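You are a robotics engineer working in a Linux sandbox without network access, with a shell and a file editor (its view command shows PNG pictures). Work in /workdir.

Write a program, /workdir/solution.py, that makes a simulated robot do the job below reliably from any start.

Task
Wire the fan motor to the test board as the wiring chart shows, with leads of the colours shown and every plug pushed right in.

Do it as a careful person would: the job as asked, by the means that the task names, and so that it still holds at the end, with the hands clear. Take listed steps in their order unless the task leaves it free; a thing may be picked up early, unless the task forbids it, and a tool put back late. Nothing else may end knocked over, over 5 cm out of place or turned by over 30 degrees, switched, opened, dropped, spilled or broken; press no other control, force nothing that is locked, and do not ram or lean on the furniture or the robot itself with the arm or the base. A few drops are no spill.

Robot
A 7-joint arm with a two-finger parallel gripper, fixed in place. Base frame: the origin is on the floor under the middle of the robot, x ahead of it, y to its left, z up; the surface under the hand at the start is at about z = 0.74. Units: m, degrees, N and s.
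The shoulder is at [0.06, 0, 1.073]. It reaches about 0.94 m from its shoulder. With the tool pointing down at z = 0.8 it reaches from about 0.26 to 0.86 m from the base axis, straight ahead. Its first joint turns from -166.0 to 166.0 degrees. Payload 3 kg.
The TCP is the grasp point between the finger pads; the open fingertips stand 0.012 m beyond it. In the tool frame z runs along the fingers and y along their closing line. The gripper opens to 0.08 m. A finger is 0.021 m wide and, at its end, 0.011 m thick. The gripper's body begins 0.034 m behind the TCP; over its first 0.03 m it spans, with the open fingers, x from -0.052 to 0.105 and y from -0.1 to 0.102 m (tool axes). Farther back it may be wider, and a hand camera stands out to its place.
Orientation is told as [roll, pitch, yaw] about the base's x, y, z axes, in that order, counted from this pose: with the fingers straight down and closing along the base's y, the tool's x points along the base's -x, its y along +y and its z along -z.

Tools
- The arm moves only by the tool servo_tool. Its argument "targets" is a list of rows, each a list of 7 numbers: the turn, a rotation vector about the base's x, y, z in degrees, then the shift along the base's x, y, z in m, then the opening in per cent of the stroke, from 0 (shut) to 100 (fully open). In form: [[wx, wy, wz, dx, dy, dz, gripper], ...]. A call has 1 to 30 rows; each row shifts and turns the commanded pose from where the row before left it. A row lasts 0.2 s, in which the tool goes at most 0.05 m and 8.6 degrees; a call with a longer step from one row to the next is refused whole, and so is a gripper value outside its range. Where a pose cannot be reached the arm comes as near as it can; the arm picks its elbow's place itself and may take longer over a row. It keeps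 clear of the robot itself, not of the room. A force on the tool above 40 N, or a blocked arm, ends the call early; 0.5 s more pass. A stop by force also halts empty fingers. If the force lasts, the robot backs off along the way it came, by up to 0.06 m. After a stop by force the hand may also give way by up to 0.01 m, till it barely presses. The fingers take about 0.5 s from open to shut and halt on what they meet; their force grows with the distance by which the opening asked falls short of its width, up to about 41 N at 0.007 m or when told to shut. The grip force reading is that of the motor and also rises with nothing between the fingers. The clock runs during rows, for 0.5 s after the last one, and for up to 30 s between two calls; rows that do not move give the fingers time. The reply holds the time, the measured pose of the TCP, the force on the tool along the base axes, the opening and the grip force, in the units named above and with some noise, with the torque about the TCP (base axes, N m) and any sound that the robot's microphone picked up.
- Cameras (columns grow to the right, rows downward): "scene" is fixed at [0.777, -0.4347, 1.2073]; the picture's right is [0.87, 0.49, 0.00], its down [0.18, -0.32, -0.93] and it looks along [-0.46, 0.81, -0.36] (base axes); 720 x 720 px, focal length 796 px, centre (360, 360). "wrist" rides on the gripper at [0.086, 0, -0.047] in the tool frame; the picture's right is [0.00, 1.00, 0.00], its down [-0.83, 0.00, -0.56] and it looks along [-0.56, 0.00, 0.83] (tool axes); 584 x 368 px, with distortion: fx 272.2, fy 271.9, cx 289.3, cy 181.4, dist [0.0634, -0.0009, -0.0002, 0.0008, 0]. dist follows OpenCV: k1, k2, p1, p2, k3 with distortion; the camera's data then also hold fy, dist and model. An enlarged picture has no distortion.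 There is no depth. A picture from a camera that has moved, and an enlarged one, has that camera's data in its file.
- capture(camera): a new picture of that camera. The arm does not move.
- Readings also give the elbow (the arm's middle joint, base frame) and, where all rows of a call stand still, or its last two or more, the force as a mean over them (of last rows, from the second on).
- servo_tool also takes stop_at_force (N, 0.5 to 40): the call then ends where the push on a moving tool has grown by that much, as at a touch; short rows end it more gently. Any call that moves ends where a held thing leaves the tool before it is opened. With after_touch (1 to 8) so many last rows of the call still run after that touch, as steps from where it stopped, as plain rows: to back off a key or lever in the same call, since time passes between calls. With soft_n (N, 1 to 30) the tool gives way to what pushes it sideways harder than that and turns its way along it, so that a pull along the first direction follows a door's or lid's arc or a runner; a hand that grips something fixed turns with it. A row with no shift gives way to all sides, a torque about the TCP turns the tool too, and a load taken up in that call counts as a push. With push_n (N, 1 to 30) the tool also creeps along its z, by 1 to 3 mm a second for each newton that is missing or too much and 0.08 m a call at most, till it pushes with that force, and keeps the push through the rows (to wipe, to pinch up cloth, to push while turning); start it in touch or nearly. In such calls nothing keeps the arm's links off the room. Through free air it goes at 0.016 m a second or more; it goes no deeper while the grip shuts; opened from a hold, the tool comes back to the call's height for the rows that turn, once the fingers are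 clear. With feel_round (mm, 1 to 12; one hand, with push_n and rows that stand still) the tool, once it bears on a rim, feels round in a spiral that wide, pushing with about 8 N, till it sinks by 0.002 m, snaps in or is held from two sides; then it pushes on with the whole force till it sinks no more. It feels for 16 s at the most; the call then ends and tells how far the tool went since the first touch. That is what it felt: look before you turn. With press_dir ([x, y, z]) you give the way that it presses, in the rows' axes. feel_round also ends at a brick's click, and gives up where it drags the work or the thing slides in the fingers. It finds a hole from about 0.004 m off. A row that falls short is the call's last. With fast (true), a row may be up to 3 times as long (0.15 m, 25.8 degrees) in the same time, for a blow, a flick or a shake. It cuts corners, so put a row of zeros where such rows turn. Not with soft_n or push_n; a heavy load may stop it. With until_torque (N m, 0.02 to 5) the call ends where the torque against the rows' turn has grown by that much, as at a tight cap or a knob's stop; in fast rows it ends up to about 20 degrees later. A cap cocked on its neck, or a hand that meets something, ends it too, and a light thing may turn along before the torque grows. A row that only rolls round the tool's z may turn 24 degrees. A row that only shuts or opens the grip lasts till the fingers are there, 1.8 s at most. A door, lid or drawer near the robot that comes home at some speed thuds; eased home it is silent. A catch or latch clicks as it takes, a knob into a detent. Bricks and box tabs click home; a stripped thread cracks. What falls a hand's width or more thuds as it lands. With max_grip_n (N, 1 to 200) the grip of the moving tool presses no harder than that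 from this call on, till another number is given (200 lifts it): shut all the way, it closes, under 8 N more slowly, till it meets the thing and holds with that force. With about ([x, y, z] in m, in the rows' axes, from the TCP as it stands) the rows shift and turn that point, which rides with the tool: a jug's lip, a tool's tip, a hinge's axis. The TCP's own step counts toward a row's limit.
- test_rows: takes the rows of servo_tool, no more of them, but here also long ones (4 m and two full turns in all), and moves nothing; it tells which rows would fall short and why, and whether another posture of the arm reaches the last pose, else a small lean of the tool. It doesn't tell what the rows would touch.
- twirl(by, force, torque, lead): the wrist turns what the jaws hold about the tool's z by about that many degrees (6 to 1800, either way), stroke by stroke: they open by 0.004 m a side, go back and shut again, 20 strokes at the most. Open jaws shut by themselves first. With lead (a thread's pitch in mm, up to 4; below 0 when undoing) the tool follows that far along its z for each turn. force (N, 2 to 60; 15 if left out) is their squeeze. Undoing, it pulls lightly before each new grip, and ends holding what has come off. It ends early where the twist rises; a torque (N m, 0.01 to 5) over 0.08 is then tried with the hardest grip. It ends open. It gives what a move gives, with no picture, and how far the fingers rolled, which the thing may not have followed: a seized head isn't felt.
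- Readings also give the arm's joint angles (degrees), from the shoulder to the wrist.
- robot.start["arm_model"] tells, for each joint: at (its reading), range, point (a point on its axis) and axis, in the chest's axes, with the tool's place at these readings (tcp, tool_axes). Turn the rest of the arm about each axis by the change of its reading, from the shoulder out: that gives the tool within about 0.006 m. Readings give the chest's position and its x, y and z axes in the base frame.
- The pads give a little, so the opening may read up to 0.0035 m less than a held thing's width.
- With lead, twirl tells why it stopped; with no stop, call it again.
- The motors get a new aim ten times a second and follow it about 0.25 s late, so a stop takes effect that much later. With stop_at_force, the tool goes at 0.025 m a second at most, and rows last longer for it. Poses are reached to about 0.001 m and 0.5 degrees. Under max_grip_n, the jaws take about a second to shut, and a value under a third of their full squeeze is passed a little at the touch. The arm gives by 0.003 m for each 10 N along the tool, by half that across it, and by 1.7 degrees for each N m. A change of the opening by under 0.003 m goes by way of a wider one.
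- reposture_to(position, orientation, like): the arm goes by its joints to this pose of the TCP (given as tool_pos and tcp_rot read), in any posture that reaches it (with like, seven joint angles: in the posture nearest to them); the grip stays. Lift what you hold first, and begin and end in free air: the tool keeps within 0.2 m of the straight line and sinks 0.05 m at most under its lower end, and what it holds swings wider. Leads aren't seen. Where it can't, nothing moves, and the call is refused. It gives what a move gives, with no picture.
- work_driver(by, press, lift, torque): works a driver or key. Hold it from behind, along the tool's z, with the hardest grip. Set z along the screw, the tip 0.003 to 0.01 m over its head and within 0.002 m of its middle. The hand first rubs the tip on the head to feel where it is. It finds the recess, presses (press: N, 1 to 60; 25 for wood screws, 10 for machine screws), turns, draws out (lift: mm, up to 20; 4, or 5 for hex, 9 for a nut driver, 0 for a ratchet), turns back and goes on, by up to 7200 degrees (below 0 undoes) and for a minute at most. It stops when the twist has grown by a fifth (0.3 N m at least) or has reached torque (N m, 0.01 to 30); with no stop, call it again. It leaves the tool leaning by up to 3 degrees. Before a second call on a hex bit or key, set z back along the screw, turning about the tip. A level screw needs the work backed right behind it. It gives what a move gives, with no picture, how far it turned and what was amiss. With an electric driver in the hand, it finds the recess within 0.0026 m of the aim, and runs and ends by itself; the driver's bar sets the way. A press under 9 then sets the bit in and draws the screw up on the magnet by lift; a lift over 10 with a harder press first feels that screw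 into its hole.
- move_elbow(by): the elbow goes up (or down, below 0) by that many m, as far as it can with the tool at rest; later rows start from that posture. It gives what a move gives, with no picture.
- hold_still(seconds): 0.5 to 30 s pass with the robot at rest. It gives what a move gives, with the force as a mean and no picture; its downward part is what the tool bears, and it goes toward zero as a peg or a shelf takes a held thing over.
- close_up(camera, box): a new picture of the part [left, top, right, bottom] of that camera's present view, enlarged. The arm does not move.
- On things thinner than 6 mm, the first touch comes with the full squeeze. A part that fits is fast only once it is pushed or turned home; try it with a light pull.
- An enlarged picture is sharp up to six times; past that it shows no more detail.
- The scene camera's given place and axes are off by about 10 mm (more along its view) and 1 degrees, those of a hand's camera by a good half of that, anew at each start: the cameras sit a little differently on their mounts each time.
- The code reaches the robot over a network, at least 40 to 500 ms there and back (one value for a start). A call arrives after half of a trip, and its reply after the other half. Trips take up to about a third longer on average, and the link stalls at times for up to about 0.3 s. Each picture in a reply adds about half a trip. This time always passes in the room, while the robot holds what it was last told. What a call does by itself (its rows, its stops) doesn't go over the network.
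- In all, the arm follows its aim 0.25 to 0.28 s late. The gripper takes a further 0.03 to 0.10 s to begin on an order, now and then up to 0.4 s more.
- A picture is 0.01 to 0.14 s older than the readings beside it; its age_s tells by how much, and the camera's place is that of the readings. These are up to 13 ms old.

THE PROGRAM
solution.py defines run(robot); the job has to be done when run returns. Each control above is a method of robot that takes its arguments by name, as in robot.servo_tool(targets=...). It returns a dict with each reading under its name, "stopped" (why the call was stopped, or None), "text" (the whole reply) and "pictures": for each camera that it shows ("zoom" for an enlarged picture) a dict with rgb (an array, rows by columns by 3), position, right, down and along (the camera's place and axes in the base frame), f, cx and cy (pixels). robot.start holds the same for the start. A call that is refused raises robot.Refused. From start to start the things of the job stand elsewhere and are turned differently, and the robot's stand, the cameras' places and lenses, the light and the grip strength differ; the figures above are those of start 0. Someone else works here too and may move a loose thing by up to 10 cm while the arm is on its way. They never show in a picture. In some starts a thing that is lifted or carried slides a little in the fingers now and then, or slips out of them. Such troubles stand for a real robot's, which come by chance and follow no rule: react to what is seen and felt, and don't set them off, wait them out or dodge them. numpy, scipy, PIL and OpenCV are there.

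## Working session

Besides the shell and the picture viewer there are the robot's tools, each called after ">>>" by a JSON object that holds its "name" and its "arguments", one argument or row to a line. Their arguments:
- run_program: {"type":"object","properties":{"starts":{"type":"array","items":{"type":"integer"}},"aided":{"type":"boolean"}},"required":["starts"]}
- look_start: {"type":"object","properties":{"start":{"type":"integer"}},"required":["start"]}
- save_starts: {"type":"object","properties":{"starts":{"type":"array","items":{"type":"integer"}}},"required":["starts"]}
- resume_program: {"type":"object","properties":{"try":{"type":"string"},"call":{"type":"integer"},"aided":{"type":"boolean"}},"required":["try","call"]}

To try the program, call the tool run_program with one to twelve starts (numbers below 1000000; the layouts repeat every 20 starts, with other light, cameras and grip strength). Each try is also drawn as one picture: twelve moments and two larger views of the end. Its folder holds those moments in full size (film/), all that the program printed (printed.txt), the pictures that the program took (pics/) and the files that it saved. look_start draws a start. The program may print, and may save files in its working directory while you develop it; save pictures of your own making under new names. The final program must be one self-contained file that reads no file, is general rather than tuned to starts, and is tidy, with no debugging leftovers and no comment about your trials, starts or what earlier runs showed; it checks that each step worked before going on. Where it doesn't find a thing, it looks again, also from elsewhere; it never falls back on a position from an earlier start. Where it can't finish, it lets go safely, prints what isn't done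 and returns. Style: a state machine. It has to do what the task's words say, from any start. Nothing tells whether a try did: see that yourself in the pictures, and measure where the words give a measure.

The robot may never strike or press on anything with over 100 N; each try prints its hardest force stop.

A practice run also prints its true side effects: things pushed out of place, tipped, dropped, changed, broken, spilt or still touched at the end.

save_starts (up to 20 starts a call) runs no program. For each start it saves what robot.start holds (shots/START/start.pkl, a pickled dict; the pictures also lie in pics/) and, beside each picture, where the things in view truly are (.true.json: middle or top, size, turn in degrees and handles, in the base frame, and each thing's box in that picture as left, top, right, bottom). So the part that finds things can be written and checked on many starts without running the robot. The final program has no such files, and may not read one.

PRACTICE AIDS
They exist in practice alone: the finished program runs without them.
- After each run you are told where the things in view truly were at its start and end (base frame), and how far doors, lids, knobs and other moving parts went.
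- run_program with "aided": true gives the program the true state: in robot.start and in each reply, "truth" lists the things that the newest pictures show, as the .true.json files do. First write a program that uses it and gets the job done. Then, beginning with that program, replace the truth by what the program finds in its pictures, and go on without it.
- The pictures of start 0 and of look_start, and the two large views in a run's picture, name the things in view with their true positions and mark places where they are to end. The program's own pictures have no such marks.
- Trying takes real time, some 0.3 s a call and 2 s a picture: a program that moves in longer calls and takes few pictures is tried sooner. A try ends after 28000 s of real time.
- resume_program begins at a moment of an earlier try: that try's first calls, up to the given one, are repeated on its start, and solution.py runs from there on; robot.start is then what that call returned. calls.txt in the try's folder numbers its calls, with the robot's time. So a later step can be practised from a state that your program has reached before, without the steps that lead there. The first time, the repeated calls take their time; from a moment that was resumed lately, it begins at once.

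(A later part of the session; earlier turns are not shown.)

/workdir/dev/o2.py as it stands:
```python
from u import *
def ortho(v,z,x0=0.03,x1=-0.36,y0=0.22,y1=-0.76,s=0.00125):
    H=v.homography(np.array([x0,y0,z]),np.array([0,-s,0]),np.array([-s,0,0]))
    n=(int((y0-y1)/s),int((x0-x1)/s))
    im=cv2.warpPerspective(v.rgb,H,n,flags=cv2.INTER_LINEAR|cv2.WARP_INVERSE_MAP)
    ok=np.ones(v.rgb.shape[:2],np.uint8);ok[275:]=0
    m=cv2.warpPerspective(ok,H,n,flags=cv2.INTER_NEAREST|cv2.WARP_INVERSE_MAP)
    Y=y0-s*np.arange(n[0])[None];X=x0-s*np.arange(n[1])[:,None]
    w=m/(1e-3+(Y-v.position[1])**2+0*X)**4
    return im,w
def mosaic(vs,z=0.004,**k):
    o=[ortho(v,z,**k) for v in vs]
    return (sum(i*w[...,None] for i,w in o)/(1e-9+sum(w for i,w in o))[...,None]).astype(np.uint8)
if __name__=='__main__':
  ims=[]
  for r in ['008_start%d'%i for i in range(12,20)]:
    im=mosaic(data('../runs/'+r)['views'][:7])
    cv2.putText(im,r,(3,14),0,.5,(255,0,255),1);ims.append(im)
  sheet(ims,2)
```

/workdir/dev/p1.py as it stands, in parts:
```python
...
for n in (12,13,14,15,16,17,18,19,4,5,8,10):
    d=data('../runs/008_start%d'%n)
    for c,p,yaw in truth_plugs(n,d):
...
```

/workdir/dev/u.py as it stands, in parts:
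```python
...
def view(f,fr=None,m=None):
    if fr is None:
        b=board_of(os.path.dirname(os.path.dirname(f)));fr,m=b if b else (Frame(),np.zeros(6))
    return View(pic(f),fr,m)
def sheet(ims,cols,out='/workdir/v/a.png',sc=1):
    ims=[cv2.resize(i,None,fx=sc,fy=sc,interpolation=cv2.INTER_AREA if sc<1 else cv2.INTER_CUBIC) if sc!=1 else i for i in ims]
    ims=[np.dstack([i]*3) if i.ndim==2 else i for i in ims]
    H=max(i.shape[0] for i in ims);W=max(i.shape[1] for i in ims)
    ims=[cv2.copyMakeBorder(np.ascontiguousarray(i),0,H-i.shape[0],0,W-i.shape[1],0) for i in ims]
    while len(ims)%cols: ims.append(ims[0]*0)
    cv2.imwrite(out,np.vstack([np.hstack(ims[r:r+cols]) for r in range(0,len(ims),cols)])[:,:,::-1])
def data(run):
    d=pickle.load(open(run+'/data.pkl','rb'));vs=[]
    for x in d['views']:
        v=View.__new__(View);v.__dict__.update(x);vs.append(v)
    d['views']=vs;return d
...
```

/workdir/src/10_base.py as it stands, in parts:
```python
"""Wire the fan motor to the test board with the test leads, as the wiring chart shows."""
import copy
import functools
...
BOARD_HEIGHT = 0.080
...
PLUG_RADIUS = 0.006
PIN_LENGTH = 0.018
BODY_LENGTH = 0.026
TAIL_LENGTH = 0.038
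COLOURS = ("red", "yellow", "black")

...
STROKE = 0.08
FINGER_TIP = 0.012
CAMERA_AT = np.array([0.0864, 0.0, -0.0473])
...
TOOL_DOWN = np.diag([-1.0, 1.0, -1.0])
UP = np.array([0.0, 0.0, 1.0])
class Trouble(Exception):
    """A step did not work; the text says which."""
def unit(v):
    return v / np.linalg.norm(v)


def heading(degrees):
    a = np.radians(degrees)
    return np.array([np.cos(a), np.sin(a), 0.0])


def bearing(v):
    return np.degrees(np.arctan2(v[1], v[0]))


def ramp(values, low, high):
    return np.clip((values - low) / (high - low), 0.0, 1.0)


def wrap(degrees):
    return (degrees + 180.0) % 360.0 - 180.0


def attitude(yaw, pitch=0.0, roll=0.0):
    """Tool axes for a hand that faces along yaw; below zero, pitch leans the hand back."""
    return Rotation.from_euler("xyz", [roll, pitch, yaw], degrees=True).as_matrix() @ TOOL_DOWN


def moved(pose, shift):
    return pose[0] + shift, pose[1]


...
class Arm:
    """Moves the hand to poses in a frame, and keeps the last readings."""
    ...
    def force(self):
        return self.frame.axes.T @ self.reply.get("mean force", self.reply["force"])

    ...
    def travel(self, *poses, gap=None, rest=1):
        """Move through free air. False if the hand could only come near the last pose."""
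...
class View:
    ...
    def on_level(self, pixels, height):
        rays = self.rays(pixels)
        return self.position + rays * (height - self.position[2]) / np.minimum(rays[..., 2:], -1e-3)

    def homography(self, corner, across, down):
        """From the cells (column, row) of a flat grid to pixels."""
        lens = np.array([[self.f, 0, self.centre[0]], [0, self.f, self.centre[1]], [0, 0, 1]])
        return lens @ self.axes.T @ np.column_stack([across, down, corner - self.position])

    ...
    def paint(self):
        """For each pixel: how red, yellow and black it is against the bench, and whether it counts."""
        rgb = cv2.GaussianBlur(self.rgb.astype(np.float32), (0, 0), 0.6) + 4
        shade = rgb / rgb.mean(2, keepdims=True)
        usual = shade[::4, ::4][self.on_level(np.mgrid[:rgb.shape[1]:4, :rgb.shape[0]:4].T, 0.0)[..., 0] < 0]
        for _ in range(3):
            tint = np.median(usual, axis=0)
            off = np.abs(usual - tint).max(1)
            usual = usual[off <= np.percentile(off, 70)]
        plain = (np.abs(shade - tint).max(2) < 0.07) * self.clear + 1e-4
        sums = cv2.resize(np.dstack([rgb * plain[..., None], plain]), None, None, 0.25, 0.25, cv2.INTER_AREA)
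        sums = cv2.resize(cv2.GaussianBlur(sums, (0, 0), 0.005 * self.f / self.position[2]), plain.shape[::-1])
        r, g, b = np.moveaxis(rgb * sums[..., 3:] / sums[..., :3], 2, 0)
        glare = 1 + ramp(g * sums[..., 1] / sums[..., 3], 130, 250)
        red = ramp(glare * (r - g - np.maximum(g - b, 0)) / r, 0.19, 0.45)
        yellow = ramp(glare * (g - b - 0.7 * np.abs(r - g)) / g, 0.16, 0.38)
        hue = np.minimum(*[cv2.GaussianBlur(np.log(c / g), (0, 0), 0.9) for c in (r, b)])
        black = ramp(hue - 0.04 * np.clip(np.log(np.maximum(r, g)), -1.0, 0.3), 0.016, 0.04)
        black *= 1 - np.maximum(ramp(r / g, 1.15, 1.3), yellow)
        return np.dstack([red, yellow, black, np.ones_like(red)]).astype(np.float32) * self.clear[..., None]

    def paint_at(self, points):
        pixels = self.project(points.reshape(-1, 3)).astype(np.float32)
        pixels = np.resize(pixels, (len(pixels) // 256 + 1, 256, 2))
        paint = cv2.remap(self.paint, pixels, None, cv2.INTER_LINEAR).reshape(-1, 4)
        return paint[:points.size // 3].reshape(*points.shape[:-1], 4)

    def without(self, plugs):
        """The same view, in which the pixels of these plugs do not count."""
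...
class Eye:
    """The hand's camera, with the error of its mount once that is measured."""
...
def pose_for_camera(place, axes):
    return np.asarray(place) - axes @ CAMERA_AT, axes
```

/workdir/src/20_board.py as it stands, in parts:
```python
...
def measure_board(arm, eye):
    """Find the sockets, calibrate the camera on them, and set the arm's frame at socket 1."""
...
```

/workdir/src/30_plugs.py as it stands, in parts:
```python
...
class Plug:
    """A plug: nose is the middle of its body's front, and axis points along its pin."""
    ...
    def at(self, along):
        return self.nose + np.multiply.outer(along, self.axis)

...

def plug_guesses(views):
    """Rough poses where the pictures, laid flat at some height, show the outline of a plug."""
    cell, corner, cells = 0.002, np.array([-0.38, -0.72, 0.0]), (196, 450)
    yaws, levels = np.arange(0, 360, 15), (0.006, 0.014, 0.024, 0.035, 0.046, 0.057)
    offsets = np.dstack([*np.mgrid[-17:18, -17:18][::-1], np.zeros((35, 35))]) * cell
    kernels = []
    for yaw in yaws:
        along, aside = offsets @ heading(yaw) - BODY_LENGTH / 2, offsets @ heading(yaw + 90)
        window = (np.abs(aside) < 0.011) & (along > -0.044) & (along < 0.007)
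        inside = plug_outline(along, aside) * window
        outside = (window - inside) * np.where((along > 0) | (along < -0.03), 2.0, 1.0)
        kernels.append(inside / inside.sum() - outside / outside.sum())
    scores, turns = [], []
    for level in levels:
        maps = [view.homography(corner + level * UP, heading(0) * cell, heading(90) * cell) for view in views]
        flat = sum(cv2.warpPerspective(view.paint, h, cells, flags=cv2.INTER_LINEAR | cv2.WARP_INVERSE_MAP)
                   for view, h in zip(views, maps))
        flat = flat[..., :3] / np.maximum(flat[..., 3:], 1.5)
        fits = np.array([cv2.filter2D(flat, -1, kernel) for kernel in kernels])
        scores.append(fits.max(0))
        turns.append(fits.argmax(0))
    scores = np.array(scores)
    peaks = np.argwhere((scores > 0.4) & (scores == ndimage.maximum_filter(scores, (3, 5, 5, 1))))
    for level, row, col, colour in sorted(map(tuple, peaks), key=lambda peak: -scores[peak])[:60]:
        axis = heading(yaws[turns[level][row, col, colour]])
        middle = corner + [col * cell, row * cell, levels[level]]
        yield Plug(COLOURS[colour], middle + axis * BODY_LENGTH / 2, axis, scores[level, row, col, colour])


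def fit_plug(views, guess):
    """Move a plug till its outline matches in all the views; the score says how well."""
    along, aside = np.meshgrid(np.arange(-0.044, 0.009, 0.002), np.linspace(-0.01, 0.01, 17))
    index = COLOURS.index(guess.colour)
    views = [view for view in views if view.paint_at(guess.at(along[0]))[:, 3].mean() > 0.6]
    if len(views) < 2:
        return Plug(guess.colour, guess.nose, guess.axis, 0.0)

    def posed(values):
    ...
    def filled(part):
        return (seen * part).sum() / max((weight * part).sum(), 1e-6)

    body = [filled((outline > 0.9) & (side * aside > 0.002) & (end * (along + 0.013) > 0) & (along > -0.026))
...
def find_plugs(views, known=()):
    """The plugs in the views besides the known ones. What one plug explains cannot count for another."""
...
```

```bash
cd /workdir && python3 - <<'EOF'
s=open('src/30_plugs.py').read()
a=s.index('        fits = np.array([cv2.filter2D');b=s.index('def fit_plug')
s=s[:a]+'''        thick = np.nonzero(cv2.GaussianBlur(flat, (0, 0), 1.5) > 0.45)
        patches = np.lib.stride_tricks.sliding_window_view(np.pad(flat, ((17, 17), (17, 17), (0, 0))), (35, 35), (0, 1))
        fits = patches[thick].reshape(-1, 35 * 35) @ np.reshape(kernels, (len(yaws), -1)).T
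        score[thick], turn[thick] = fits.max(1), yaws[fits.argmax(1)]
    peaks = np.argwhere((scores > 0.4) & (scores == ndimage.maximum_filter(scores, (3, 5, 5, 1))))
    for peak in sorted(map(tuple, peaks), key=lambda peak: -scores[peak])[:60]:
        level, row, col, colour = peak
        middle, axis = corner + [col * cell, row * cell, levels[level]], heading(turns[peak])
        yield Plug(COLOURS[colour], middle + axis * BODY_LENGTH / 2, axis)


'''+s[b:]
s=s.replace('''    scores, turns = [], []
    for level in levels:
''','''    scores, turns = np.zeros((2, len(levels), cells[1], cells[0], 3))
    for level, score, turn in zip(levels, scores, turns):
''')
s=s.replace('''        return (seen * part).sum() / max((weight * part).sum(), 1e-6)
''','''        return ((seen + 0.05) * part).sum() / ((weight + 0.1) * part).sum()
''')
open('src/30_plugs.py','w').write(s)
EOF
cat > src/40_cables.py <<'EOF'
# ---------------------------------------------------------------- the cables

def cable_points(views, low, high):
    """The points of a box that every view shows on a cable."""
    points = np.stack(np.meshgrid(*[np.arange(a, b, 0.002) for a, b in zip(low, high)]), -1).reshape(-1, 3)
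    paints = np.array([view.paint_at(points) for view in views])
    total = paints.sum(0)
    bare = (paints[..., 3] - paints[..., :3].max(2)).sum(0)
    return points[(total[:, 3] > 1.8) & (bare < 0.2 * total[:, 3]) & (total[:, :3].max(1) > 0.55 * total[:, 3])]


def follow_cable(views, plug, length):
    """Grow smooth paths from a plug's tail along its colour; after each step yield the paths and their costs."""
    index = COLOURS.index(plug.colour)
    turns = np.radians(list(itertools.product(np.arange(-40, 41, 8), (-20, -8, 0, 8, 20))))
    paths, costs = plug.at(np.array([[CABLE_STEP, 0.0]]) - TAIL_LENGTH), np.zeros(1)
    for _ in range(round(length / CABLE_STEP)):
        ahead = (paths[:, -1] - paths[:, -2]) / CABLE_STEP
        yaw = np.arctan2(ahead[:, 1:2], ahead[:, :1]) + turns[:, 0]
        rise = np.clip(np.arcsin(ahead[:, 2:].clip(-1, 1)) + turns[:, 1], -1.2, 1.2)
        steps = CABLE_STEP * np.dstack([np.cos(yaw) * np.cos(rise), np.sin(yaw) * np.cos(rise), np.sin(rise)])
        ends = paths[:, -1:] + steps
        paints = np.array([view.paint_at(ends) for view in views])
        total = paints.sum(0)
        bare = (paints[..., 3] - (paints[..., index] + paints[..., :3].max(-1)) / 2).sum(0)
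        cost = costs[:, None] + (bare + 0.2) / (total[..., 3] + 0.5) + turns ** 2 @ (0.8, 1.5)
        cost += ramp(-ends[..., 2], 0.0, 0.01) * 0.4 + ramp(ends[..., 0], -0.004, 0.0)
        order = np.argsort(cost, axis=None)[:2500]
        cells = np.round(ends.reshape(-1, 3)[order] / 0.0025) @ (1e6, 1e3, 1) + 1e9 * np.round(np.cos(yaw.flat[order]))
        best = order[np.sort(np.unique(cells, return_index=True)[1])[:160]]
        paths = np.concatenate([paths[best // len(turns)], ends.reshape(-1, 1, 3)[best]], axis=1)
        costs = cost.flat[best]
        yield paths, costs


def joining_costs(views, plug, others):
    """For each other plug, the cost of the best path of a cable's length that leads into its tail."""
    best = np.full(len(others), np.inf)
    for paths, costs in follow_cable(views, plug, CABLE_LENGTH + 0.04):
        wrong_length = ((paths.shape[1] - 2) * CABLE_STEP - CABLE_LENGTH) / 0.02
        for k, other in enumerate(others):
            off = np.linalg.norm(paths[:, -2:] - other.at(np.array([-CABLE_STEP, 0.0]) - TAIL_LENGTH), axis=2).mean(1)
            best[k] = min(best[k], (costs + (off / 0.004) ** 2).min() + wrong_length ** 2)
    return best


EOF
sed -i 's/^COLOURS = /CABLE_LENGTH = 0.40\nCABLE_STEP = 0.008\nCOLOURS = /' src/10_base.py
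cat > dev/t2.py <<'EOF'
from u import *
from o2 import mosaic
import time
ims=[]
for n in map(int,sys.argv[1:]):
    d=data('../runs/008_start%d'%n);vs=d['views'][:7]
    t=time.time();ps=[p for p in find_plugs(vs) if p.score>.4];print('find',time.time()-t,[round(p.score,2) for p in ps[10:]])
    im=mosaic(vs);t=time.time()
    px=lambda P:np.round(np.stack([(.22-P[...,1])/.00125,(.03-P[...,0])/.00125],-1)).astype(np.int32)
    for c in ('red','yellow'):
        q=sorted([p for p in ps if p.colour==c],key=lambda p:-p.nose[1])
        print(np.array([joining_costs(vs,p,q) for p in q]).clip(0,99).round().astype(int))
        for p in q[::2]:
            L=[]
            for paths,costs in follow_cable(vs,p,.44):
                o=q[q.index(p)+1];off=np.linalg.norm(paths[0,-1]-o.at(-TAIL_LENGTH));L.append((off,(paths.shape[1]-2)*.008,paths[0]))
            b=min(L,key=lambda x:x[0]);print('len %.3f off %.3f'%(b[1],b[0]),end='; ')
            cv2.polylines(im,[px(b[2])],0,(0,255,255),1)
    print(time.time()-t);ims.append(im)
sheet(ims,2)
EOF
cd dev && python3 t2.py 4 18 13 19
```

```text
find 8.599178552627563 [np.float64(0.68), np.float64(0.68), np.float64(0.65), np.float64(0.64)]
[[82  7 10 99 99 99 99 99]
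 [ 7 84 97  6 99 99 99 99]
 [ 9 97 90  7 99 99 99 99]
 [85  6  7 93 99 99 99 99]
 [99 99 99 99 72  7 99 99]
 [99 99 99 99  7 78 99 99]
 [99 99 99 99 99 99 79  7]
 [99 99 99 99 99 99 99 99]]
len 0.424 off 0.004; len 0.424 off 0.003; len 0.424 off 0.003; len 0.424 off 0.003; [[99 99 99 99]
 [17 87 99 99]
 [99 99 85  7]
 [99 99  6 83]]
len 0.008 off 0.039; len 0.424 off 0.004; 8.382455587387085
find 6.408922910690308 [np.float64(0.88), np.float64(0.88), np.float64(0.83), np.float64(0.71)]
[[99 99 99 99 99 99 99 99]
 [ 7 83 99 99 99 99 99 99]
 [99 99 99  7 99 99 99 99]
 [99 99  7 99 99 99 99 99]
 [99 99 99 99 74  6 99 99]
 [99 99 99 99  6 81 99 99]
 [99 99 99 99 99 99  7  6]
 [99 99 99 99 99 99  6  6]]
len 0.008 off 0.041; len 0.424 off 0.004; len 0.416 off 0.005; len 0.400 off 0.019; [[76  7 99 99]
 [ 6 81 99 99]
 [99 99 94  7]
 [99 99  7 90]]
len 0.424 off 0.004; len 0.424 off 0.003; 8.23000454902649
find 5.339533090591431 [np.float64(0.88), np.float64(0.86), np.float64(0.7), np.float64(0.69)]
[[99 99 99 99 99 99 99 99]
 [ 7 78 99 99 99 99 99 99]
 [99 99 71  8 99 99 99 99]
 [99 99  7 66 99 99 99 99]
 [99 99 99 99 99 99 99 99]
 [99 99 99 99 99 99 99 99]
 [99 99 99 99 99 99 82  6]
 [99 99 99 99 99 99  6 84]]
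len 0.008 off 0.041; len 0.424 off 0.003; len 0.008 off 0.040; len 0.424 off 0.002; [[99  8 99 99]
 [ 7 99 99 99]
 [99 99 76  6]
 [99 99  7 86]]
len 0.424 off 0.002; len 0.424 off 0.001; 7.615244626998901
find 3.824737071990967 [np.float64(0.62), np.float64(0.62), np.float64(0.59), np.float64(0.44)]
[[99 99 99 99 99 99 99 99]
 [ 6 76 99 99 99 99 99 99]
 [99 99 80  6 99 99 99 99]
 [99 99  6 77 99 99 99 99]
 [99 99 99 99 99 99 99 99]
 [99 99 99 99 99 99 99 99]
 [99 99 99 99 99 99 88 10]
 [99 99 99 99 99 99 99 99]]
len 0.008 off 0.041; len 0.424 off 0.002; len 0.008 off 0.036; len 0.424 off 0.001; [[82  6 99 99]
 [ 6 83 99 99]
 [99 99 99 99]
 [99 99 99 99]]
len 0.424 off 0.000; len 0.008 off 0.029; 8.570670127868652
```

View /workdir/v/a.png

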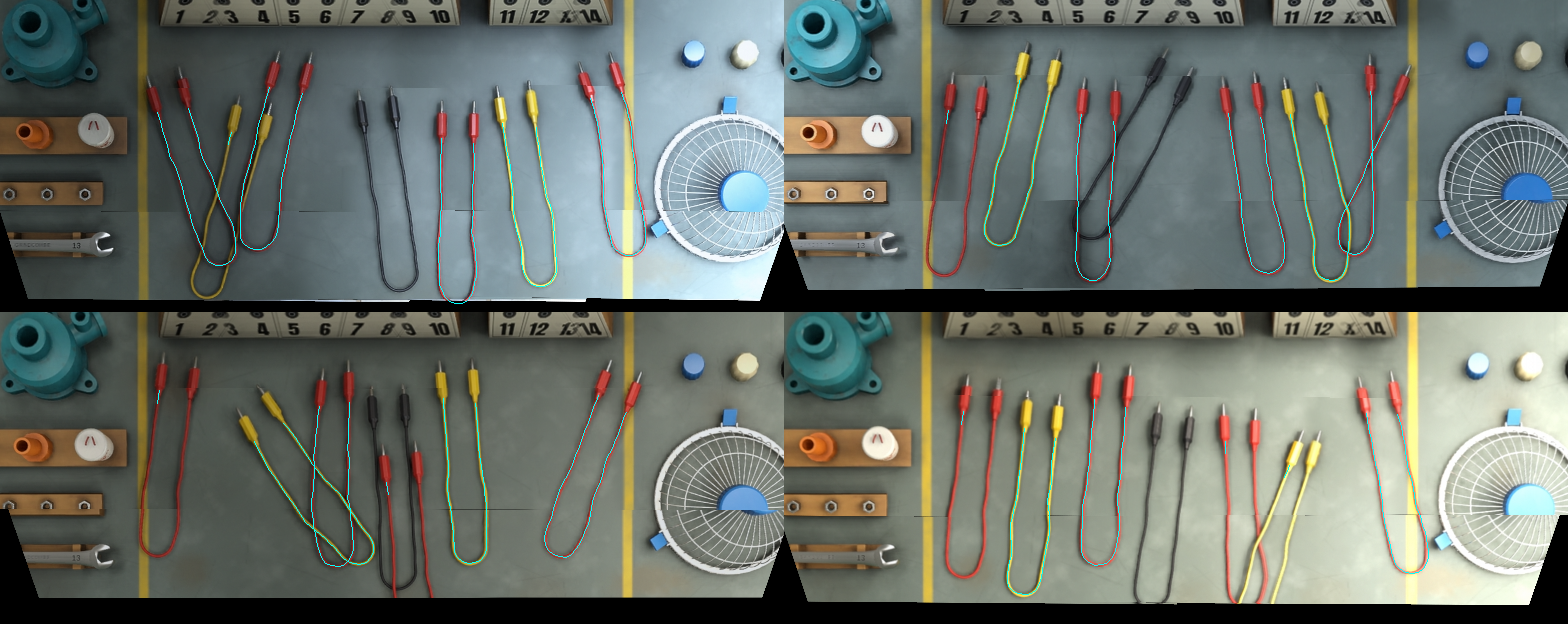

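```bash
cd /workdir && sed -i 's/^CABLE_LENGTH = 0.40/CABLE_LENGTH = 0.424/; s/^FINGER_TIP = 0.012/FINGER_TIP = 0.012\nFINGER_HALF = 0.0105\nFINGER_THICK = 0.011\nGRIP_BACK = 0.0155/' src/10_base.py
python3 - <<'EOF'
s=open('src/40_cables.py').read()
s=s.replace("cost += ramp(-ends[..., 2], 0.0, 0.01) * 0.4 + ramp(ends[..., 0], -0.004, 0.0)","cost += 2 * ends[..., 2].clip(0) + 0.4 * ramp(-ends[..., 2], 0.0, 0.005) + ramp(ends[..., 0], -0.004, 0.0)")
s+='''def pairings(items):
    if len(items) < 2:
        yield []
    for k in range(1, len(items)):
        for more in pairings(items[1:k] + items[k + 1:]):
            yield [(items[0], items[k]), *more]


def pair_up(views, plugs, before):
    """Which plugs of one colour share a cable: by the leads seen before, and by the cables where that leaves doubt."""
    def strayed(plug, old):
        return 3 * np.log1p(np.linalg.norm(plug.at(-TAIL_LENGTH) - old.at(-TAIL_LENGTH)) / 0.02)

    def unlikely(a, b):
        if before:
            return min(strayed(a, c) + strayed(b, d) for lead in before for c, d in (lead, lead[::-1]))
        apart = a.nose - b.nose
        return 2 * np.log1p(np.linalg.norm(apart) / 0.02) + np.log1p(abs(apart @ unit(a.axis + b.axis)) / 0.005)

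    costs = np.array([[unlikely(a, b) for b in plugs] for a in plugs])
    ways = list(pairings(list(range(len(plugs)))))

    def total(way):
        return sum(costs[pair] for pair in way)

    ways.sort(key=total)
    if len(ways) > 1 and (not before or total(ways[1]) - total(ways[0]) < 6):
        traced = np.array([joining_costs(views, plug, plugs) for plug in plugs])
        costs += np.minimum(traced, traced.T).clip(0, 22)
        ways.sort(key=total)
    return [(plugs[a], plugs[b]) for a, b in ways[0]]


'''
open('src/40_cables.py','w').write(s)
EOF
cat > src/50_grips.py <<'EOF'
# ---------------------------------------------------------------- room for the hand

def standing_points(first, second):
    """Points on things that stand up from the bench, by stereo between two views side by side."""
    cell, middle = 0.001, (first.position + second.position) / 2
    base = (second.position - first.position) * (1, 1, 0)
    across, down = unit(base) * cell, np.cross(UP, unit(base)) * cell
    corner = middle * (1, 1, 0) + (0.08, 0, 0) - 300 * across - 200 * down
    flats = []
    for view in (first, second):
        picture = np.dstack([np.log(view.rgb + 8.0) * 46, view.paint[..., 3] - view.paint[..., :2].max(2)])
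        flats.append(cv2.warpPerspective(picture, view.homography(corner, across, down), (600, 400),
                                         flags=cv2.INTER_LINEAR | cv2.WARP_INVERSE_MAP))
    left, right = [np.clip(128 + 3 * (flat - cv2.GaussianBlur(flat, (0, 0), 6))[..., :3], 0, 255).astype(np.uint8)
                   for flat in flats]
    matcher = cv2.StereoSGBM_create(-6, 48, 5, 600, 2400, 1, 31, 15, 150, 1, cv2.STEREO_SGBM_MODE_HH)
    shift = matcher.compute(left, right) / 16 * cell
    edges = np.abs(cv2.Sobel(cv2.GaussianBlur(flats[0][..., 1], (0, 0), 1.0), -1, 1, 0)) > 8
    counts = cv2.erode(np.minimum(flats[0][..., 3], flats[1][..., 3]), np.ones((7, 7))) > 0.7
    rows, cols = np.nonzero(edges & counts & (shift > 0))
    ground = corner + cols[:, None] * across + rows[:, None] * down
    share = shift[rows, cols] / (shift[rows, cols] + np.linalg.norm(base))
    points = ground + (first.position - ground) * share[:, None]
    return points[(points[:, 2] > 0.018) & (points[:, 0] < 0.03)]


class Relief:
    """How high the solid things stand over each spot of the bench."""

    CELL = 0.002
    CORNER = np.array([-0.5, -0.85])

    def __init__(self, sockets, standing, plugs):
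        self.heights = np.zeros((350, 600), np.float32)
        self.add(standing, 0.006)
        ends = sockets[max(sockets)][0][1] - 0.028, sockets[1][0][1] + 0.025
        for front, top in ((-0.003, BOARD_HEIGHT + 0.003), (0.032, 0.25)):
            (row, first), (_, last) = self.cells(np.array([[front, y] for y in ends]))
            self.heights[row:, first:last] = top
        for plug in plugs:
            along = np.arange(-TAIL_LENGTH + 0.006, PIN_LENGTH, 0.002)
            self.add(plug.at(along[along < -0.003]), PLUG_RADIUS)
            self.add(plug.at(along), 0.002)

    def cells(self, points):
        cells = np.round((points[..., :2] - self.CORNER) / self.CELL).astype(int)
        return np.clip(cells, 0, np.array(self.heights.shape) - 1)

    def add(self, points, radius):
        layer = np.zeros_like(self.heights)
        np.maximum.at(layer, tuple(self.cells(points).T), points[:, 2] + radius)
        disc = cv2.getStructuringElement(cv2.MORPH_ELLIPSE, (2 * round(radius / self.CELL) + 1,) * 2)
        self.heights = np.maximum(self.heights, cv2.dilate(layer, disc))

    def clearance(self, pose, gap):
        points = pose[0] + hand_points(round(gap, 3)) @ pose[1].T
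        return (points[:, 2] - self.heights[tuple(self.cells(points).T)]).min()


@functools.cache
def hand_points(gap):
    """Points on the underside of the hand, in the tool's axes."""
    def plate(xs, ys, z):
        return [(x, y, z) for x in np.linspace(*xs, int(np.ptp(xs) / 0.004) + 2)
                for y in np.linspace(*ys, int(np.ptp(ys) / 0.004) + 2)]

    points = plate((-0.021, 0.021), (-0.095, 0.095), -0.034) + plate((-0.029, 0.029), (-0.101, 0.101), -0.05)
    points += plate((-0.052, -0.029), (-0.022, 0.022), -0.047) + plate((0.03, 0.105), (-0.024, 0.024), -0.046)
    for side, z in itertools.product((1, -1), np.linspace(FINGER_TIP, -0.034, 7)):
        outer = gap / 2 + FINGER_THICK + 0.35 * (FINGER_TIP - z)
        points += plate((-FINGER_HALF, FINGER_HALF), (side * gap / 2, side * outer), z)
    return np.array(points)


Grip = collections.namedtuple("Grip", "cost pose gap entry")


def pose_over(point, axes, tip_height):
    """The pose whose fingers pass the point and end at this height."""
    height = tip_height - FINGER_TIP * axes[2, 2] + FINGER_HALF * abs(axes[2, 0])
    return point + axes[:, 2] * (height - point[2]) / axes[2, 2], axes


def way_in(point, axes, overhead, relief):
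    """The nearest pose where the shut fingers can come down between the cables that hang over a point."""
    steps = np.array(list(itertools.product(np.arange(-0.036, 0.037, 0.003), repeat=2)))
    shifts = steps @ (heading(bearing(-axes[:, 0])), axes[:, 1])
    costs = np.linalg.norm(steps, axis=1) - 0.5 * steps[:, 0].clip(None, 0)
    reach = np.abs(overhead[:, None, :2] - point[:2] - shifts[:, :2])
    reach = np.abs((overhead[:, None, :2] - point[:2] - shifts[:, :2]) @ axes[:2, :2]) - (FINGER_HALF, FINGER_THICK)
    costs += 0.05 * ramp(-reach.max(2).min(0), -0.005, 0.003)
    for k in np.argsort(costs)[:40]:
        pose = pose_over(point + shifts[k], axes, point[2] + PLUG_RADIUS + 0.0015)
        if relief.clearance(pose, 0.0) > 0.0:
            return pose, 40 * costs[k]
    return None, 3.0


def plan_grip(plug, relief, cables):
    """The best way to take a plug by its body so that it can be pushed home, or None."""
    point, best = plug.at(-GRIP_BACK), None
    rise = np.degrees(np.arcsin(plug.axis[2]))
    for turn, lean in itertools.product((0, 8, -8, 16, -16, 24, -24, 32, -32), (6, 11, 16, 21)):
        yaw = wrap(bearing(plug.axis) + turn)
        axes = attitude(yaw, -lean - rise * (abs(rise) > 3))
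        cost = (turn / 18) ** 2 + ((lean - 6) / 14) ** 2 + (yaw / 70) ** 4
        if abs(yaw) > 110 or (best and cost > best.cost):
            continue
        ahead, aside, above = ((cables - point) @ np.column_stack([heading(yaw), heading(yaw + 90), UP])).T
        between = np.abs(ahead + above.clip(0) * np.tan(np.radians(lean)) / 2) < FINGER_HALF + 0.004
        for margin in (0.006, 0.004, 0.0025):
            gap = 2 * (PLUG_RADIUS + margin) + 0.024 * abs(np.sin(np.radians(turn)))
            beneath = between & (np.abs(aside) < gap / 2 + FINGER_THICK + 0.002)
            low, overhead = beneath & (above < 0.003), beneath & (above > 0.008) & (np.abs(aside) < gap / 2 + 0.008)
            pinched = between & (np.abs(aside) < gap / 2) & (above > 0.003) & (above < 0.008)
            pose = pose_over(point, axes, max(point[2] - 0.005, 0.0042 if low.sum() > 3 else 0.001))
            if relief.clearance(pose, gap + 0.002) < 0.0:
                continue
            total = cost + 150 * (0.006 - margin) + (low.sum() > 3) * lean / 20 + 2 * ramp(pinched.sum(), 3, 25)
            entry = None
            if overhead.sum() > 2:
                entry, extra = way_in(point, axes, cables[above > 0.008], relief)
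                total += 0.5 + extra
            if best is None or total < best.cost:
                best = Grip(total, pose, gap, entry)
    return best


EOF
sed -i '/reach = np.abs(overhead\[:, None, :2\] - point\[:2\] - shifts\[:, :2\])$/d' src/50_grips.py
sed -i 's/^import copy/import collections\nimport copy/' src/10_base.py
cat > src/60_order.py <<'EOF'
# ---------------------------------------------------------------- the order of work

def hanging_cable(first, second):
    """Roughly where a cable runs, seen from above, between plugs in two sockets."""
    t = np.linspace(0, 1, 60)[:, None]
    reach = 0.5 * CABLE_LENGTH * (1 - (np.linalg.norm(first - second) / CABLE_LENGTH) ** 2) ** 0.8
    return first + (second - first) * t * t * (3 - 2 * t) - heading(0) * (TAIL_LENGTH + 4 * reach * t * (1 - t))


def first_moves(lead, wire, sockets):
    """The ways to begin a wire with a lead, as (cost, plug, socket): short ones that leave the other plug free."""
    for (plug, other), (socket, last) in itertools.product((lead, lead[::-1]), (wire[1:], wire[:0:-1])):
        here, beside, there = plug.middle[1], other.middle[1], sockets[socket][0][1]
        crossed = (here - beside) * (there - sockets[last][0][1]) < 0
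        passed = ramp((there - beside) * np.sign(beside - here), -0.03, -0.005)
        yield (abs(there - here) / 0.17) ** 3 + 0.6 * crossed + 1.5 * passed, plug, socket


def rank_moves(leads, wires, sockets):
    """All first moves with the cost of the whole job after them: finished cables should not cover loose plugs."""
    def covers(wire, lead):
        path = hanging_cable(sockets[wire[1]][0], sockets[wire[2]][0])
        return sum(np.exp(-(np.linalg.norm((path - plug.middle)[:, :2], axis=1).min() / 0.016) ** 2)
                   * (1 + ramp(-plug.middle[0], 0.08, 0.13)) for plug in lead)

    def swept(lead, wire, other):
        span = [plug.middle[1] for plug in lead] + [sockets[n][0][1] for n in wire[1:]]
        return 0.25 * sum(min(span) < plug.middle[1] < max(span) for plug in other)

    @functools.cache
    def harm(lead, wire, other):
        return covers(wire, other) + swept(lead, wire, other)

    @functools.cache
    def beginnings(lead, wire):
        return list(first_moves(lead, wire, sockets))

    def moves(leads, wires):
        for lead, wire in itertools.product(leads, wires):
            if lead[0].colour == wire[0]:
                after = least(leads - {lead}, wires - {wire}) + sum(harm(lead, wire, other) for other in leads - {lead})
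                yield from ((cost + after, plug, socket) for cost, plug, socket in beginnings(lead, wire))

    @functools.cache
    def least(leads, wires):
        return min((move[0] for move in moves(leads, wires)), default=0.0)

    return sorted(moves(frozenset(leads), frozenset(wires)), key=lambda move: move[0])


EOF
cat > src/70_job.py <<'EOF'
# ---------------------------------------------------------------- the job

class Job:
    """A state machine: each state is a method that returns the next one."""

    def __init__(self, robot):
        self.arm = Arm(robot)
        self.eye = Eye(self.arm)
        self.wires = [("red", 1, 5), ("red", 2, 3), ("red", 4, 7), ("red", 6, 12), ("yellow", 9, 14),
                      ("yellow", 10, 13), ("black", 8, 11)]
        self.sockets, self.standing, self.views = {}, np.zeros((0, 3)), []
        self.leads, self.seated, self.loose = [], {}, []
        self.plug = self.socket = self.grip = self.held = None
        self.setbacks = 0

    def run(self):
        state = self.find_board
        while state:
            state = state()

    def setback(self, what):
        print(what)
        self.setbacks += 1
        if self.setbacks > 12:
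            raise Trouble("too many steps failed")
        return self.survey

    def rise(self, height):
        position, axes = self.arm.aim
        if position[2] < height:
            self.arm.travel((position + (height - position[2]) * UP, axes), rest=0)

    def look_from(self, x, y, height, pitch):
        self.rise(0.11)
        self.arm.travel(pose_for_camera((x, y, height), attitude(0, pitch)), gap=STROKE, rest=2)
        return self.eye.look()

    def find_board(self):
        self.sockets = measure_board(self.arm, self.eye)
        return self.find_neighbours

    def find_neighbours(self):
        for y in (0.01, -0.60):
            pair = [self.look_from(-0.21, y + aside, 0.26, 12) for aside in (0.0, 0.05)]
            self.standing = np.vstack([self.standing, standing_points(*pair)])
        return self.survey

    def survey(self):
        stations = list(enumerate(np.linspace(-0.60, 0.06, 7)))
        if self.arm.pose[0][1] > -0.27:
            stations.reverse()
        self.views = [self.look_from(*((-0.28, y, 0.27, 19) if k % 2 else (-0.16, y, 0.26, 14))) for k, y in stations]
        found = find_plugs(self.views, self.seated.values())
        leads, self.loose = [], []
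        for colour in COLOURS:
            before = [lead for lead in self.leads if lead[0].colour == colour]
            seated = [plug for lead in before for plug in lead if plug in self.seated.values()]
            count = sum(n not in self.seated for wire in self.wires if wire[0] == colour for n in wire[1:])
            loose = [plug for plug in found if plug.colour == colour][:count]
            if len(loose) < count:
                return self.setback(f"not all the {colour} plugs are in view")
            leads += pair_up(self.views, loose + seated, before)
            self.loose += loose
        self.leads = leads
        return self.choose if self.loose else self.finish

    def partner(self, socket):
        return next(a + b - socket for _, a, b in self.wires if socket in (a, b))

    def choose(self):
        moves = [(0.0, other, self.partner(socket)) for socket, seated in self.seated.items()
                 for lead in self.leads for plug, other in (lead, lead[::-1]) if plug is seated]
        moves = moves or rank_moves(self.leads, [w for w in self.wires if w[1] not in self.seated], self.sockets)
        plugs = [*self.loose, *self.seated.values()]
        views = [view.without(plugs) for view in self.views]

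        @functools.cache
        def grip_for(plug):
            relief = Relief(self.sockets, self.standing, [other for other in plugs if other is not plug])
            cables = cable_points(views, plug.middle * (1, 1, 0) - (0.056, 0.056, -0.002),
                                  np.minimum(plug.middle + (0.056, 0.056, 0.06), (-0.004, 1, 1)))
            return plan_grip(plug, relief, cables)

        best = np.inf
        for cost, plug, socket in moves:
            if cost < best and grip_for(plug) and cost + grip_for(plug).cost < best:
                best, self.plug, self.socket, self.grip = cost + grip_for(plug).cost, plug, socket, grip_for(plug)
        if best == np.inf:
            raise Trouble("no plug can be reached")
        return self.approach

    def settle(self, pose, tolerance=0.0008):
        """Take out what the arm's friction leaves between the hand and a pose."""
        for _ in range(3):
            error = pose[0] - self.arm.pose[0]
            if np.abs(error).max() < tolerance:
                break
            self.arm.move(moved(self.arm.aim, error.clip(-0.004, 0.004)), rest=1)

    def approach(self):
        arm, grip = self.arm, self.grip
        first = grip.entry or grip.pose
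        arm.travel(moved(first, (0.105 - first[0][2]) * UP), gap=STROKE, rest=2)
        again = fit_plug([self.eye.look()] * 2, self.plug)
        print("again", again.score, (again.middle - self.plug.middle) * 1000)
        return self.take

    def feel_to(self, pose, force):
        """Go from here to a pose, keeping the arm's present offset. False at a touch."""
        shift = pose[0] - self.arm.pose[0]
        return self.arm.move(moved(self.arm.aim, shift), step=0.005, stop_at_force=force)

    def take(self):
        arm, grip = self.arm, self.grip
        first = grip.entry or grip.pose
        arm.move(moved(first, (0.075 - first[0][2]) * UP), gap=0.0 if grip.entry else grip.gap, rest=2)
        over = moved(grip.pose, max(first[0][2] - grip.pose[0][2], 0.013 * (first is grip.pose)) * UP)
        free = self.feel_to(grip.entry or over, 4.0)
        if free and grip.entry:
            free = self.feel_to(over, 6.0)
            arm.move(gap=grip.gap, rest=1)
        if free:
            self.settle(over)
            self.feel_to(grip.pose, 3.0)
        short = arm.pose[0][2] - grip.pose[0][2]
        if short > 0.0045:
            return self.setback("the fingers did not get down to the plug")
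        if arm.force[2] > 2.0:
            arm.move(moved(arm.aim, 0.0003 * (arm.force[2] - 1.0) * UP), rest=1)
        arm.move(gap=0.0, rest=2)
        position, axes = arm.pose
        nose, axis = axes.T @ (self.plug.nose - position), axes.T @ self.plug.axis
        if abs(self.plug.axis[2]) < 0.05:
            axis = axes.T @ (self.plug.axis * (1, 1, 0))
        middle = axes.T @ (self.plug.middle - position) * (1, 0, 1)
        axis = unit(axis * (1, 0, 1))
        self.held = Plug(self.plug.colour, middle + axis * BODY_LENGTH / 2, axis)
        if not self.holding():
            arm.move(gap=grip.gap, rest=1)
            return self.setback("the fingers closed on no plug")
        return self.carry

    def holding(self):
        return 0.009 < self.arm.opening < 0.0128

    def pose_for_nose(self, depth, raised=0.0, aside=0.0):
        """The hand's pose that sets the held plug square to its socket, with its nose this far in."""
        place, yaw = self.sockets[self.socket]
        axes = attitude(yaw, -np.degrees(np.arctan2(self.held.axis[2], -self.held.axis[0])))
        nose = place + depth * heading(yaw) + aside * heading(yaw + 90) + raised * UP
        return nose - axes @ self.held.nose, axes

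    def carry(self):
        arm = self.arm
        over = self.pose_for_nose(-PIN_LENGTH - 0.012, 0.028)
        lifted = moved(arm.aim, (over[0][2] - arm.aim[0][2]) * UP)
        if not arm.move(lifted, step=0.02) or not self.holding():
            return self.lost()
        arm.move(rest=1)
        self.eye.look((172, 218, 412, 368))
        if not arm.move(over, step=0.03) or not self.holding():
            return self.lost()
        return self.insert

    def lost(self):
        self.arm.move(gap=0.024, rest=1)
        return self.setback("the plug slipped from the fingers")

    def depth(self):
        position, axes = self.arm.pose
        place, yaw = self.sockets[self.socket]
        return (position + axes @ self.held.nose - place) @ heading(yaw)

    def insert(self):
        arm = self.arm
        for raised, aside in ((0, 0), (0.003, 0), (-0.003, 0), (0.006, 0), (-0.006, 0), (0, 0.003), (0, -0.003)):
            before = self.pose_for_nose(-PIN_LENGTH - 0.005, raised, aside)
            arm.move(before, step=0.015, rest=2)
            self.settle(before)
            self.eye.look((172, 218, 412, 368))
            arm.heard = ""
            self.feel_to(self.pose_for_nose(0.003, raised, aside), 7.0)
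            print("depth", self.depth())
            if not self.holding():
                return self.lost()
            if self.depth() > -0.010:
                return self.push_home
        raise Trouble("the socket was not found")

    def push_home(self):
        arm = self.arm
        inward = heading(self.sockets[self.socket][1])
        arm.move(moved(arm.aim, 0.016 * inward), step=0.002, stop_at_force=20.0)
        print("depth", self.depth(), arm.heard)
        return self.release

    def release(self):
        arm = self.arm
        place, yaw = self.sockets[self.socket]
        arm.move(arm.pose, step=0.003, rest=2)
        arm.move(gap=0.022, rest=1)
        seated = Plug(self.plug.colour, place, heading(yaw))
        self.seated[self.socket] = seated
        self.leads = [tuple(seated if plug is self.plug else plug for plug in lead) for lead in self.leads]
        self.leads = [lead for lead in self.leads if not all(plug in self.seated.values() for plug in lead)]
        arm.move(moved(arm.aim, (-0.004, 0, 0.0)), moved(arm.aim, (-0.012, 0, 0.05)))
        return self.survey

    def finish(self):
        self.rise(0.2)


def run(robot):
    Job(robot).run()
EOF
cat > dev/hook.py <<'EOF'


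# ---- development only
def _hook():
    import pickle, time, builtins
    np.set_printoptions(precision=4, suppress=True, linewidth=200)
    log = open('log.txt', 'w'); t0 = time.time(); ctx = {'n': 0}
    def say(*a):
        builtins.print(*a, file=log, flush=True)
    globals()['print'] = lambda *a: (say('!!', *a), builtins.print(*a) if isinstance(a[0], str) and len(a) == 1 else None)
    move = Arm.move
    def logged(self, *poses, **k):
        ok = move(self, *poses, **k); r = self.reply
        if ctx.get('loud'):
            e = Rotation.from_matrix(self.pose[1] @ TOOL_DOWN).as_euler('xyz', degrees=True)
            say('   t%.0f' % r['time'], 'p', (self.pose[0] * 1000).round(1), 'aim-p', ((self.aim[0] - self.pose[0]) * 1000).round(1), e.round(1), 'F', self.force.round(1), 'op', r['opening'], r['grasp_force'], r.get('heard', ''), (r['stopped'] or '')[:70])
        return ok
    Arm.move = logged
    look = Eye.look
    def seen(self, *a):
        v = look(self, *a); ctx['views'].append(dict(v.__dict__)); return v
    Eye.look = seen
    def wrap_state(name):
        f = getattr(Job, name)
        def g(self):
            ctx['views'] = []; ctx['loud'] = name not in ('survey', 'find_board', 'find_neighbours'); ctx['n'] += 1
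            say('== %d %s t=%.0f real=%.0f' % (ctx['n'], name, self.arm.reply['time'], time.time() - t0))
            try:
                return f(self)
            finally:
                P = lambda p: None if p is None else (p.colour, p.nose, p.axis, p.score)
                if name == 'survey':
                    say('   ', ' '.join('%s%.2f(%d,%d,%d;%d)' % (p.colour[0], p.score, *(p.middle * 1000), bearing(p.axis)) for p in self.loose))
                if name == 'choose' and self.grip:
                    gr = self.grip
                    say('   ', self.plug.colour, (self.plug.middle * 1000).round(), 'yaw %.0f' % bearing(self.plug.axis), '->', self.socket, 'cost %.2f gap %.3f' % (gr.cost, gr.gap), Rotation.from_matrix(gr.pose[1] @ TOOL_DOWN).as_euler('xyz', degrees=True).round(), (gr.pose[0] * 1000).round(1), 'entry', gr.entry and ((gr.entry[0] - gr.pose[0]) * 1000).round())
                if ctx['views'] and name != 'find_board':
                    pickle.dump(dict(origin=self.arm.frame.origin, axes=self.arm.frame.axes, sockets=self.sockets, views=ctx['views'], standing=self.standing, loose=[P(p) for p in self.loose], seated={k: P(p) for k, p in self.seated.items()}, leads=[[P(p) for p in l] for l in self.leads], held=P(self.held), plug=P(self.plug), socket=self.socket, mount=self.eye.mount, wires=self.wires), open('s%03d_%s.pkl' % (ctx['n'], name), 'wb'))
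        setattr(Job, name, g)
    for name in STATES:
        if hasattr(Job, name): wrap_state(name)
STATES = 'find_board read_chart find_neighbours survey choose approach take carry insert push_home release finish shift press check_hold put_down unplug'.split()
_hook()
EOF
sed -i '/print("board"/d' src/20_board.py
cat src/*.py dev/hook.py > solution.py
cd dev && python3 - <<'EOF'
from u import *
import time
for n in (4,18,5,10):
    d=data('../runs/008_start%d'%n);vs=d['views'][:7]
    j=Job.__new__(Job);j.wires=[("red", 1, 5), ("red", 2, 3), ("red", 4, 7), ("red", 6, 12), ("yellow", 9, 14),("yellow", 10, 13), ("black", 8, 11)]
    j.sockets=d['sockets'];j.standing=np.zeros((0,3));j.leads=[];j.seated={};j.setbacks=0
    it=iter(vs);j.look_from=lambda *a:next(it);j.arm=type('A',(),{'pose':(np.zeros(3),0)})
    t=time.time();j.survey();print(time.time()-t,[(a.colour,round(a.nose[1],2),round(b.nose[1],2)) for a,b in j.leads].__repr__().replace('np.float64',''))
    t=time.time();j.choose();print(time.time()-t,j.plug.colour,j.plug.middle,j.socket,j.grip.cost)
    views=[v.without(j.loose) for v in vs];o=[]
    for plug in sorted(j.loose,key=lambda p:-p.nose[1]):
        relief = Relief(j.sockets, j.standing, [other for other in j.loose if other is not plug])
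        cables = cable_points(views, plug.middle * (1, 1, 0) - (0.056, 0.056, -0.002),np.minimum(plug.middle + (0.056, 0.056, 0.06), (-0.004, 1, 1)))
        g=plan_grip(plug,relief,cables);o.append(plug.colour[0]+(' None' if g is None else '%.1f%s(%d)'%(g.cost,'E'*bool(g.entry),(cables[:,2]>.014).sum())))
    print(*o)
EOF
```

```text
12.292005062103271 [('red', (-0.37), (-0.33)), ('red', (-0.51), (-0.55)), ('red', (-0.17), (-0.12)), ('red', (0.03), (-0.01)), ('yellow', (-0.44), (-0.4)), ('yellow', (-0.08), (-0.11)), ('black', (-0.27), (-0.23))]
0.2383406162261963 yellow [-0.1006 -0.4447  0.0059] 13 0.00021571821531711028
r2.4E(9) r0.0(7) y0.0(25) y1.0E(20) r0.0(0) r0.0(0) b0.0(0) b0.0(0) r0.0(0) r0.0(0) y0.0(0) y0.0(0) r0.3(7) r2.4E(9)
10.699854850769043 [('red', (-0.51), (-0.56)), ('red', (0.01), (-0.03)), ('red', (-0.15), (-0.19)), ('red', (-0.37), (-0.33)), ('yellow', (-0.45), (-0.41)), ('yellow', (-0.12), (-0.08)), ('black', (-0.28), (-0.25))]
0.26188158988952637 red [-0.0958 -0.1525  0.0058] 5 5.141102640842111e-05
r0.3(0) r0.0(0) y0.1(0) y0.0(0) r0.0(1) r0.3(1) b0.3(6) b0.0(0) r0.0(0) r0.0(1) y0.0(1) y0.0(0) r0.0(11) r1.9E(13)
10.113624334335327 [('red', (-0.32), (-0.36)), ('red', (-0.49), (-0.53)), ('red', (-0.02), (0.02)), ('red', (-0.17), (-0.2)), ('yellow', (-0.4), (-0.44)), ('yellow', (-0.09), (-0.1)), ('black', (-0.28), (-0.24))]
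0.3814389705657959 red [-0.0639 -0.0153  0.006 ] 3 1.720796431213759e-07
r2.9E(74) r0.0(78) y None y None r1.7(0) r None b0.0(0) b0.0(0) r0.0(0) r0.1(0) y0.3(0) y0.0(0) r0.0(16) r0.3(29)
9.828453540802002 [('red', (-0.21), (-0.17)), ('red', (-0.36), (-0.32)), ('red', (0.01), (0.05)), ('red', (-0.51), (-0.55)), ('yellow', (-0.12), (-0.08)), ('yellow', (-0.41), (-0.45)), ('black', (-0.25), (-0.29))]
0.17549729347229004 red [-0.0909 -0.1664  0.0056] 5 0.0008369315820991633
r1.0E(50) r0.3(81) y0.0(0) y0.0(0) r0.0(0) r0.0(0) b0.0(0) b0.0(0) r0.0(0) r0.0(0) y0.0(0) y0.0(0) r0.0(74) r1.9E(64)
```

```bash
cd /workdir && python3 - <<'EOF'
s=open('src/30_plugs.py').read()
s=s.replace('''def plug_guesses(views):''','''def discount_tape(views):
    """Yellow stripes that are wider than a cable and run right across the bench are tape."""
    across = np.arange(-0.75, 0.2, 0.001)
    paint = sum(view.paint_at(np.dstack(np.meshgrid(np.linspace(-0.3, -0.02, 57), across, 0.0))) for view in views)
    tape = np.percentile(paint[..., 1] / np.maximum(paint[..., 3], 0.5), 40, axis=1) > 0.3
    tape = ndimage.binary_dilation(ndimage.binary_opening(tape, np.ones(8)), np.ones(7))
    for view in views:
        covered = np.interp(view.ground()[..., 1], across, tape, 0, 0) * view.paint[..., 1]
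        view.paint -= covered[..., None] * np.float32([0, 1, 0, 0.65])


def plug_guesses(views):''')
open('src/30_plugs.py','w').write(s)
s=open('src/10_base.py').read()
s=s.replace('''        usual = shade[::4, ::4][self.on_level(np.mgrid[:rgb.shape[1]:4, :rgb.shape[0]:4].T, 0.0)[..., 0] < 0]
''','''        usual = shade[self.ground()[..., 0] < 0][::7]
''')
s=s.replace('''    def homography(self''','''    def ground(self):
        """Where each pixel's ray meets the bench."""
        return self.on_level(np.mgrid[:self.rgb.shape[1], :self.rgb.shape[0]].T, 0.0)

    def homography(self''')
open('src/10_base.py','w').write(s)
s=open('src/50_grips.py').read()
a=s.index('        for plug in plugs:\n            along');b=s.index('    def cells')
s=s[:a]+'''        for plug in seated:
            self.add(plug.at(np.arange(-BODY_LENGTH, 0, 0.002)) + 0.007 * UP, 0.008)
            self.add(plug.at(np.arange(-TAIL_LENGTH, 0, 0.002)) + 0.003 * UP, 0.004)
        for plug in loose:
            self.add(plug.at(np.arange(-BODY_LENGTH, -0.003, 0.002)) + 0.001 * UP, 0.004)
            self.add(plug.at(np.arange(-TAIL_LENGTH + 0.004, PIN_LENGTH - 0.002, 0.002)), 0.0)

'''+s[b:]
s=s.replace("def __init__(self, sockets, standing, plugs):","def __init__(self, sockets, standing, seated, loose):")
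s=s.replace("self.add(standing, 0.006)","self.add(standing + 0.004 * UP, 0.006)")
s=s.replace("points[:, 2] + radius)","points[:, 2])")
open('src/50_grips.py','w').write(s)
s=open('src/70_job.py').read()
s=s.replace("relief = Relief(self.sockets, self.standing, [other for other in plugs if other is not plug])","relief = Relief(self.sockets, self.standing, self.seated.values(), set(self.loose) - {plug})")
s=s.replace("        found = find_plugs(self.views","        discount_tape(self.views)\n        found = find_plugs(self.views")
open('src/70_job.py','w').write(s)
EOF
cat src/*.py dev/hook.py > solution.py
cd dev && python3 - <<'EOF'
from u import *
import time
for n in (4,5,10):
    d=data('../runs/008_start%d'%n);vs=d['views'][:7]
    j=Job.__new__(Job);j.wires=[("red", 1, 5), ("red", 2, 3), ("red", 4, 7), ("red", 6, 12), ("yellow", 9, 14),("yellow", 10, 13), ("black", 8, 11)]
    j.sockets=d['sockets'];j.standing=np.zeros((0,3));j.leads=[];j.seated={};j.setbacks=0
    it=iter(vs);j.look_from=lambda *a:next(it);j.arm=type('A',(),{'pose':(np.zeros(3),0)})
    j.survey()
    views=[v.without(j.loose) for v in vs];o=[]
    for plug in sorted(j.loose,key=lambda p:-p.nose[1]):
        relief = Relief(j.sockets, j.standing, [],[other for other in j.loose if other is not plug])
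        cables = cable_points(views, plug.middle * (1, 1, 0) - (0.056, 0.056, -0.002),np.minimum(plug.middle + (0.056, 0.056, 0.06), (-0.004, 1, 1)))
        g=plan_grip(plug,relief,cables);o.append(plug.colour[0]+(' None' if g is None else '%.1f%s(%d)'%(g.cost,'E'*bool(g.entry),(cables[:,2]>.014).sum())))
    print(*o)
print(standing_points(vs[6],vs[4]).shape)
EOF
```

```text
r0.0(0) r0.0(0) y0.0(25) y1.0E(20) r0.0(0) r0.0(0) b0.0(0) b0.0(0) r0.0(0) r0.0(0) y0.0(0) y0.0(0) r0.3(0) r0.0(0)
r0.0(0) r0.0(0) y None y1.5(0) r0.3(0) r0.0(0) b0.0(0) b0.0(0) r0.0(0) r0.0(0) y0.0(0) y0.0(0) r0.0(0) r0.0(0)
r0.0(13) r0.0(26) y0.0(0) y0.0(0) r0.0(0) r0.0(0) b0.0(0) b0.0(0) r0.0(0) r0.0(0) y0.0(0) y0.0(0) r0.0(0) r0.0(0)
(857, 3)
```

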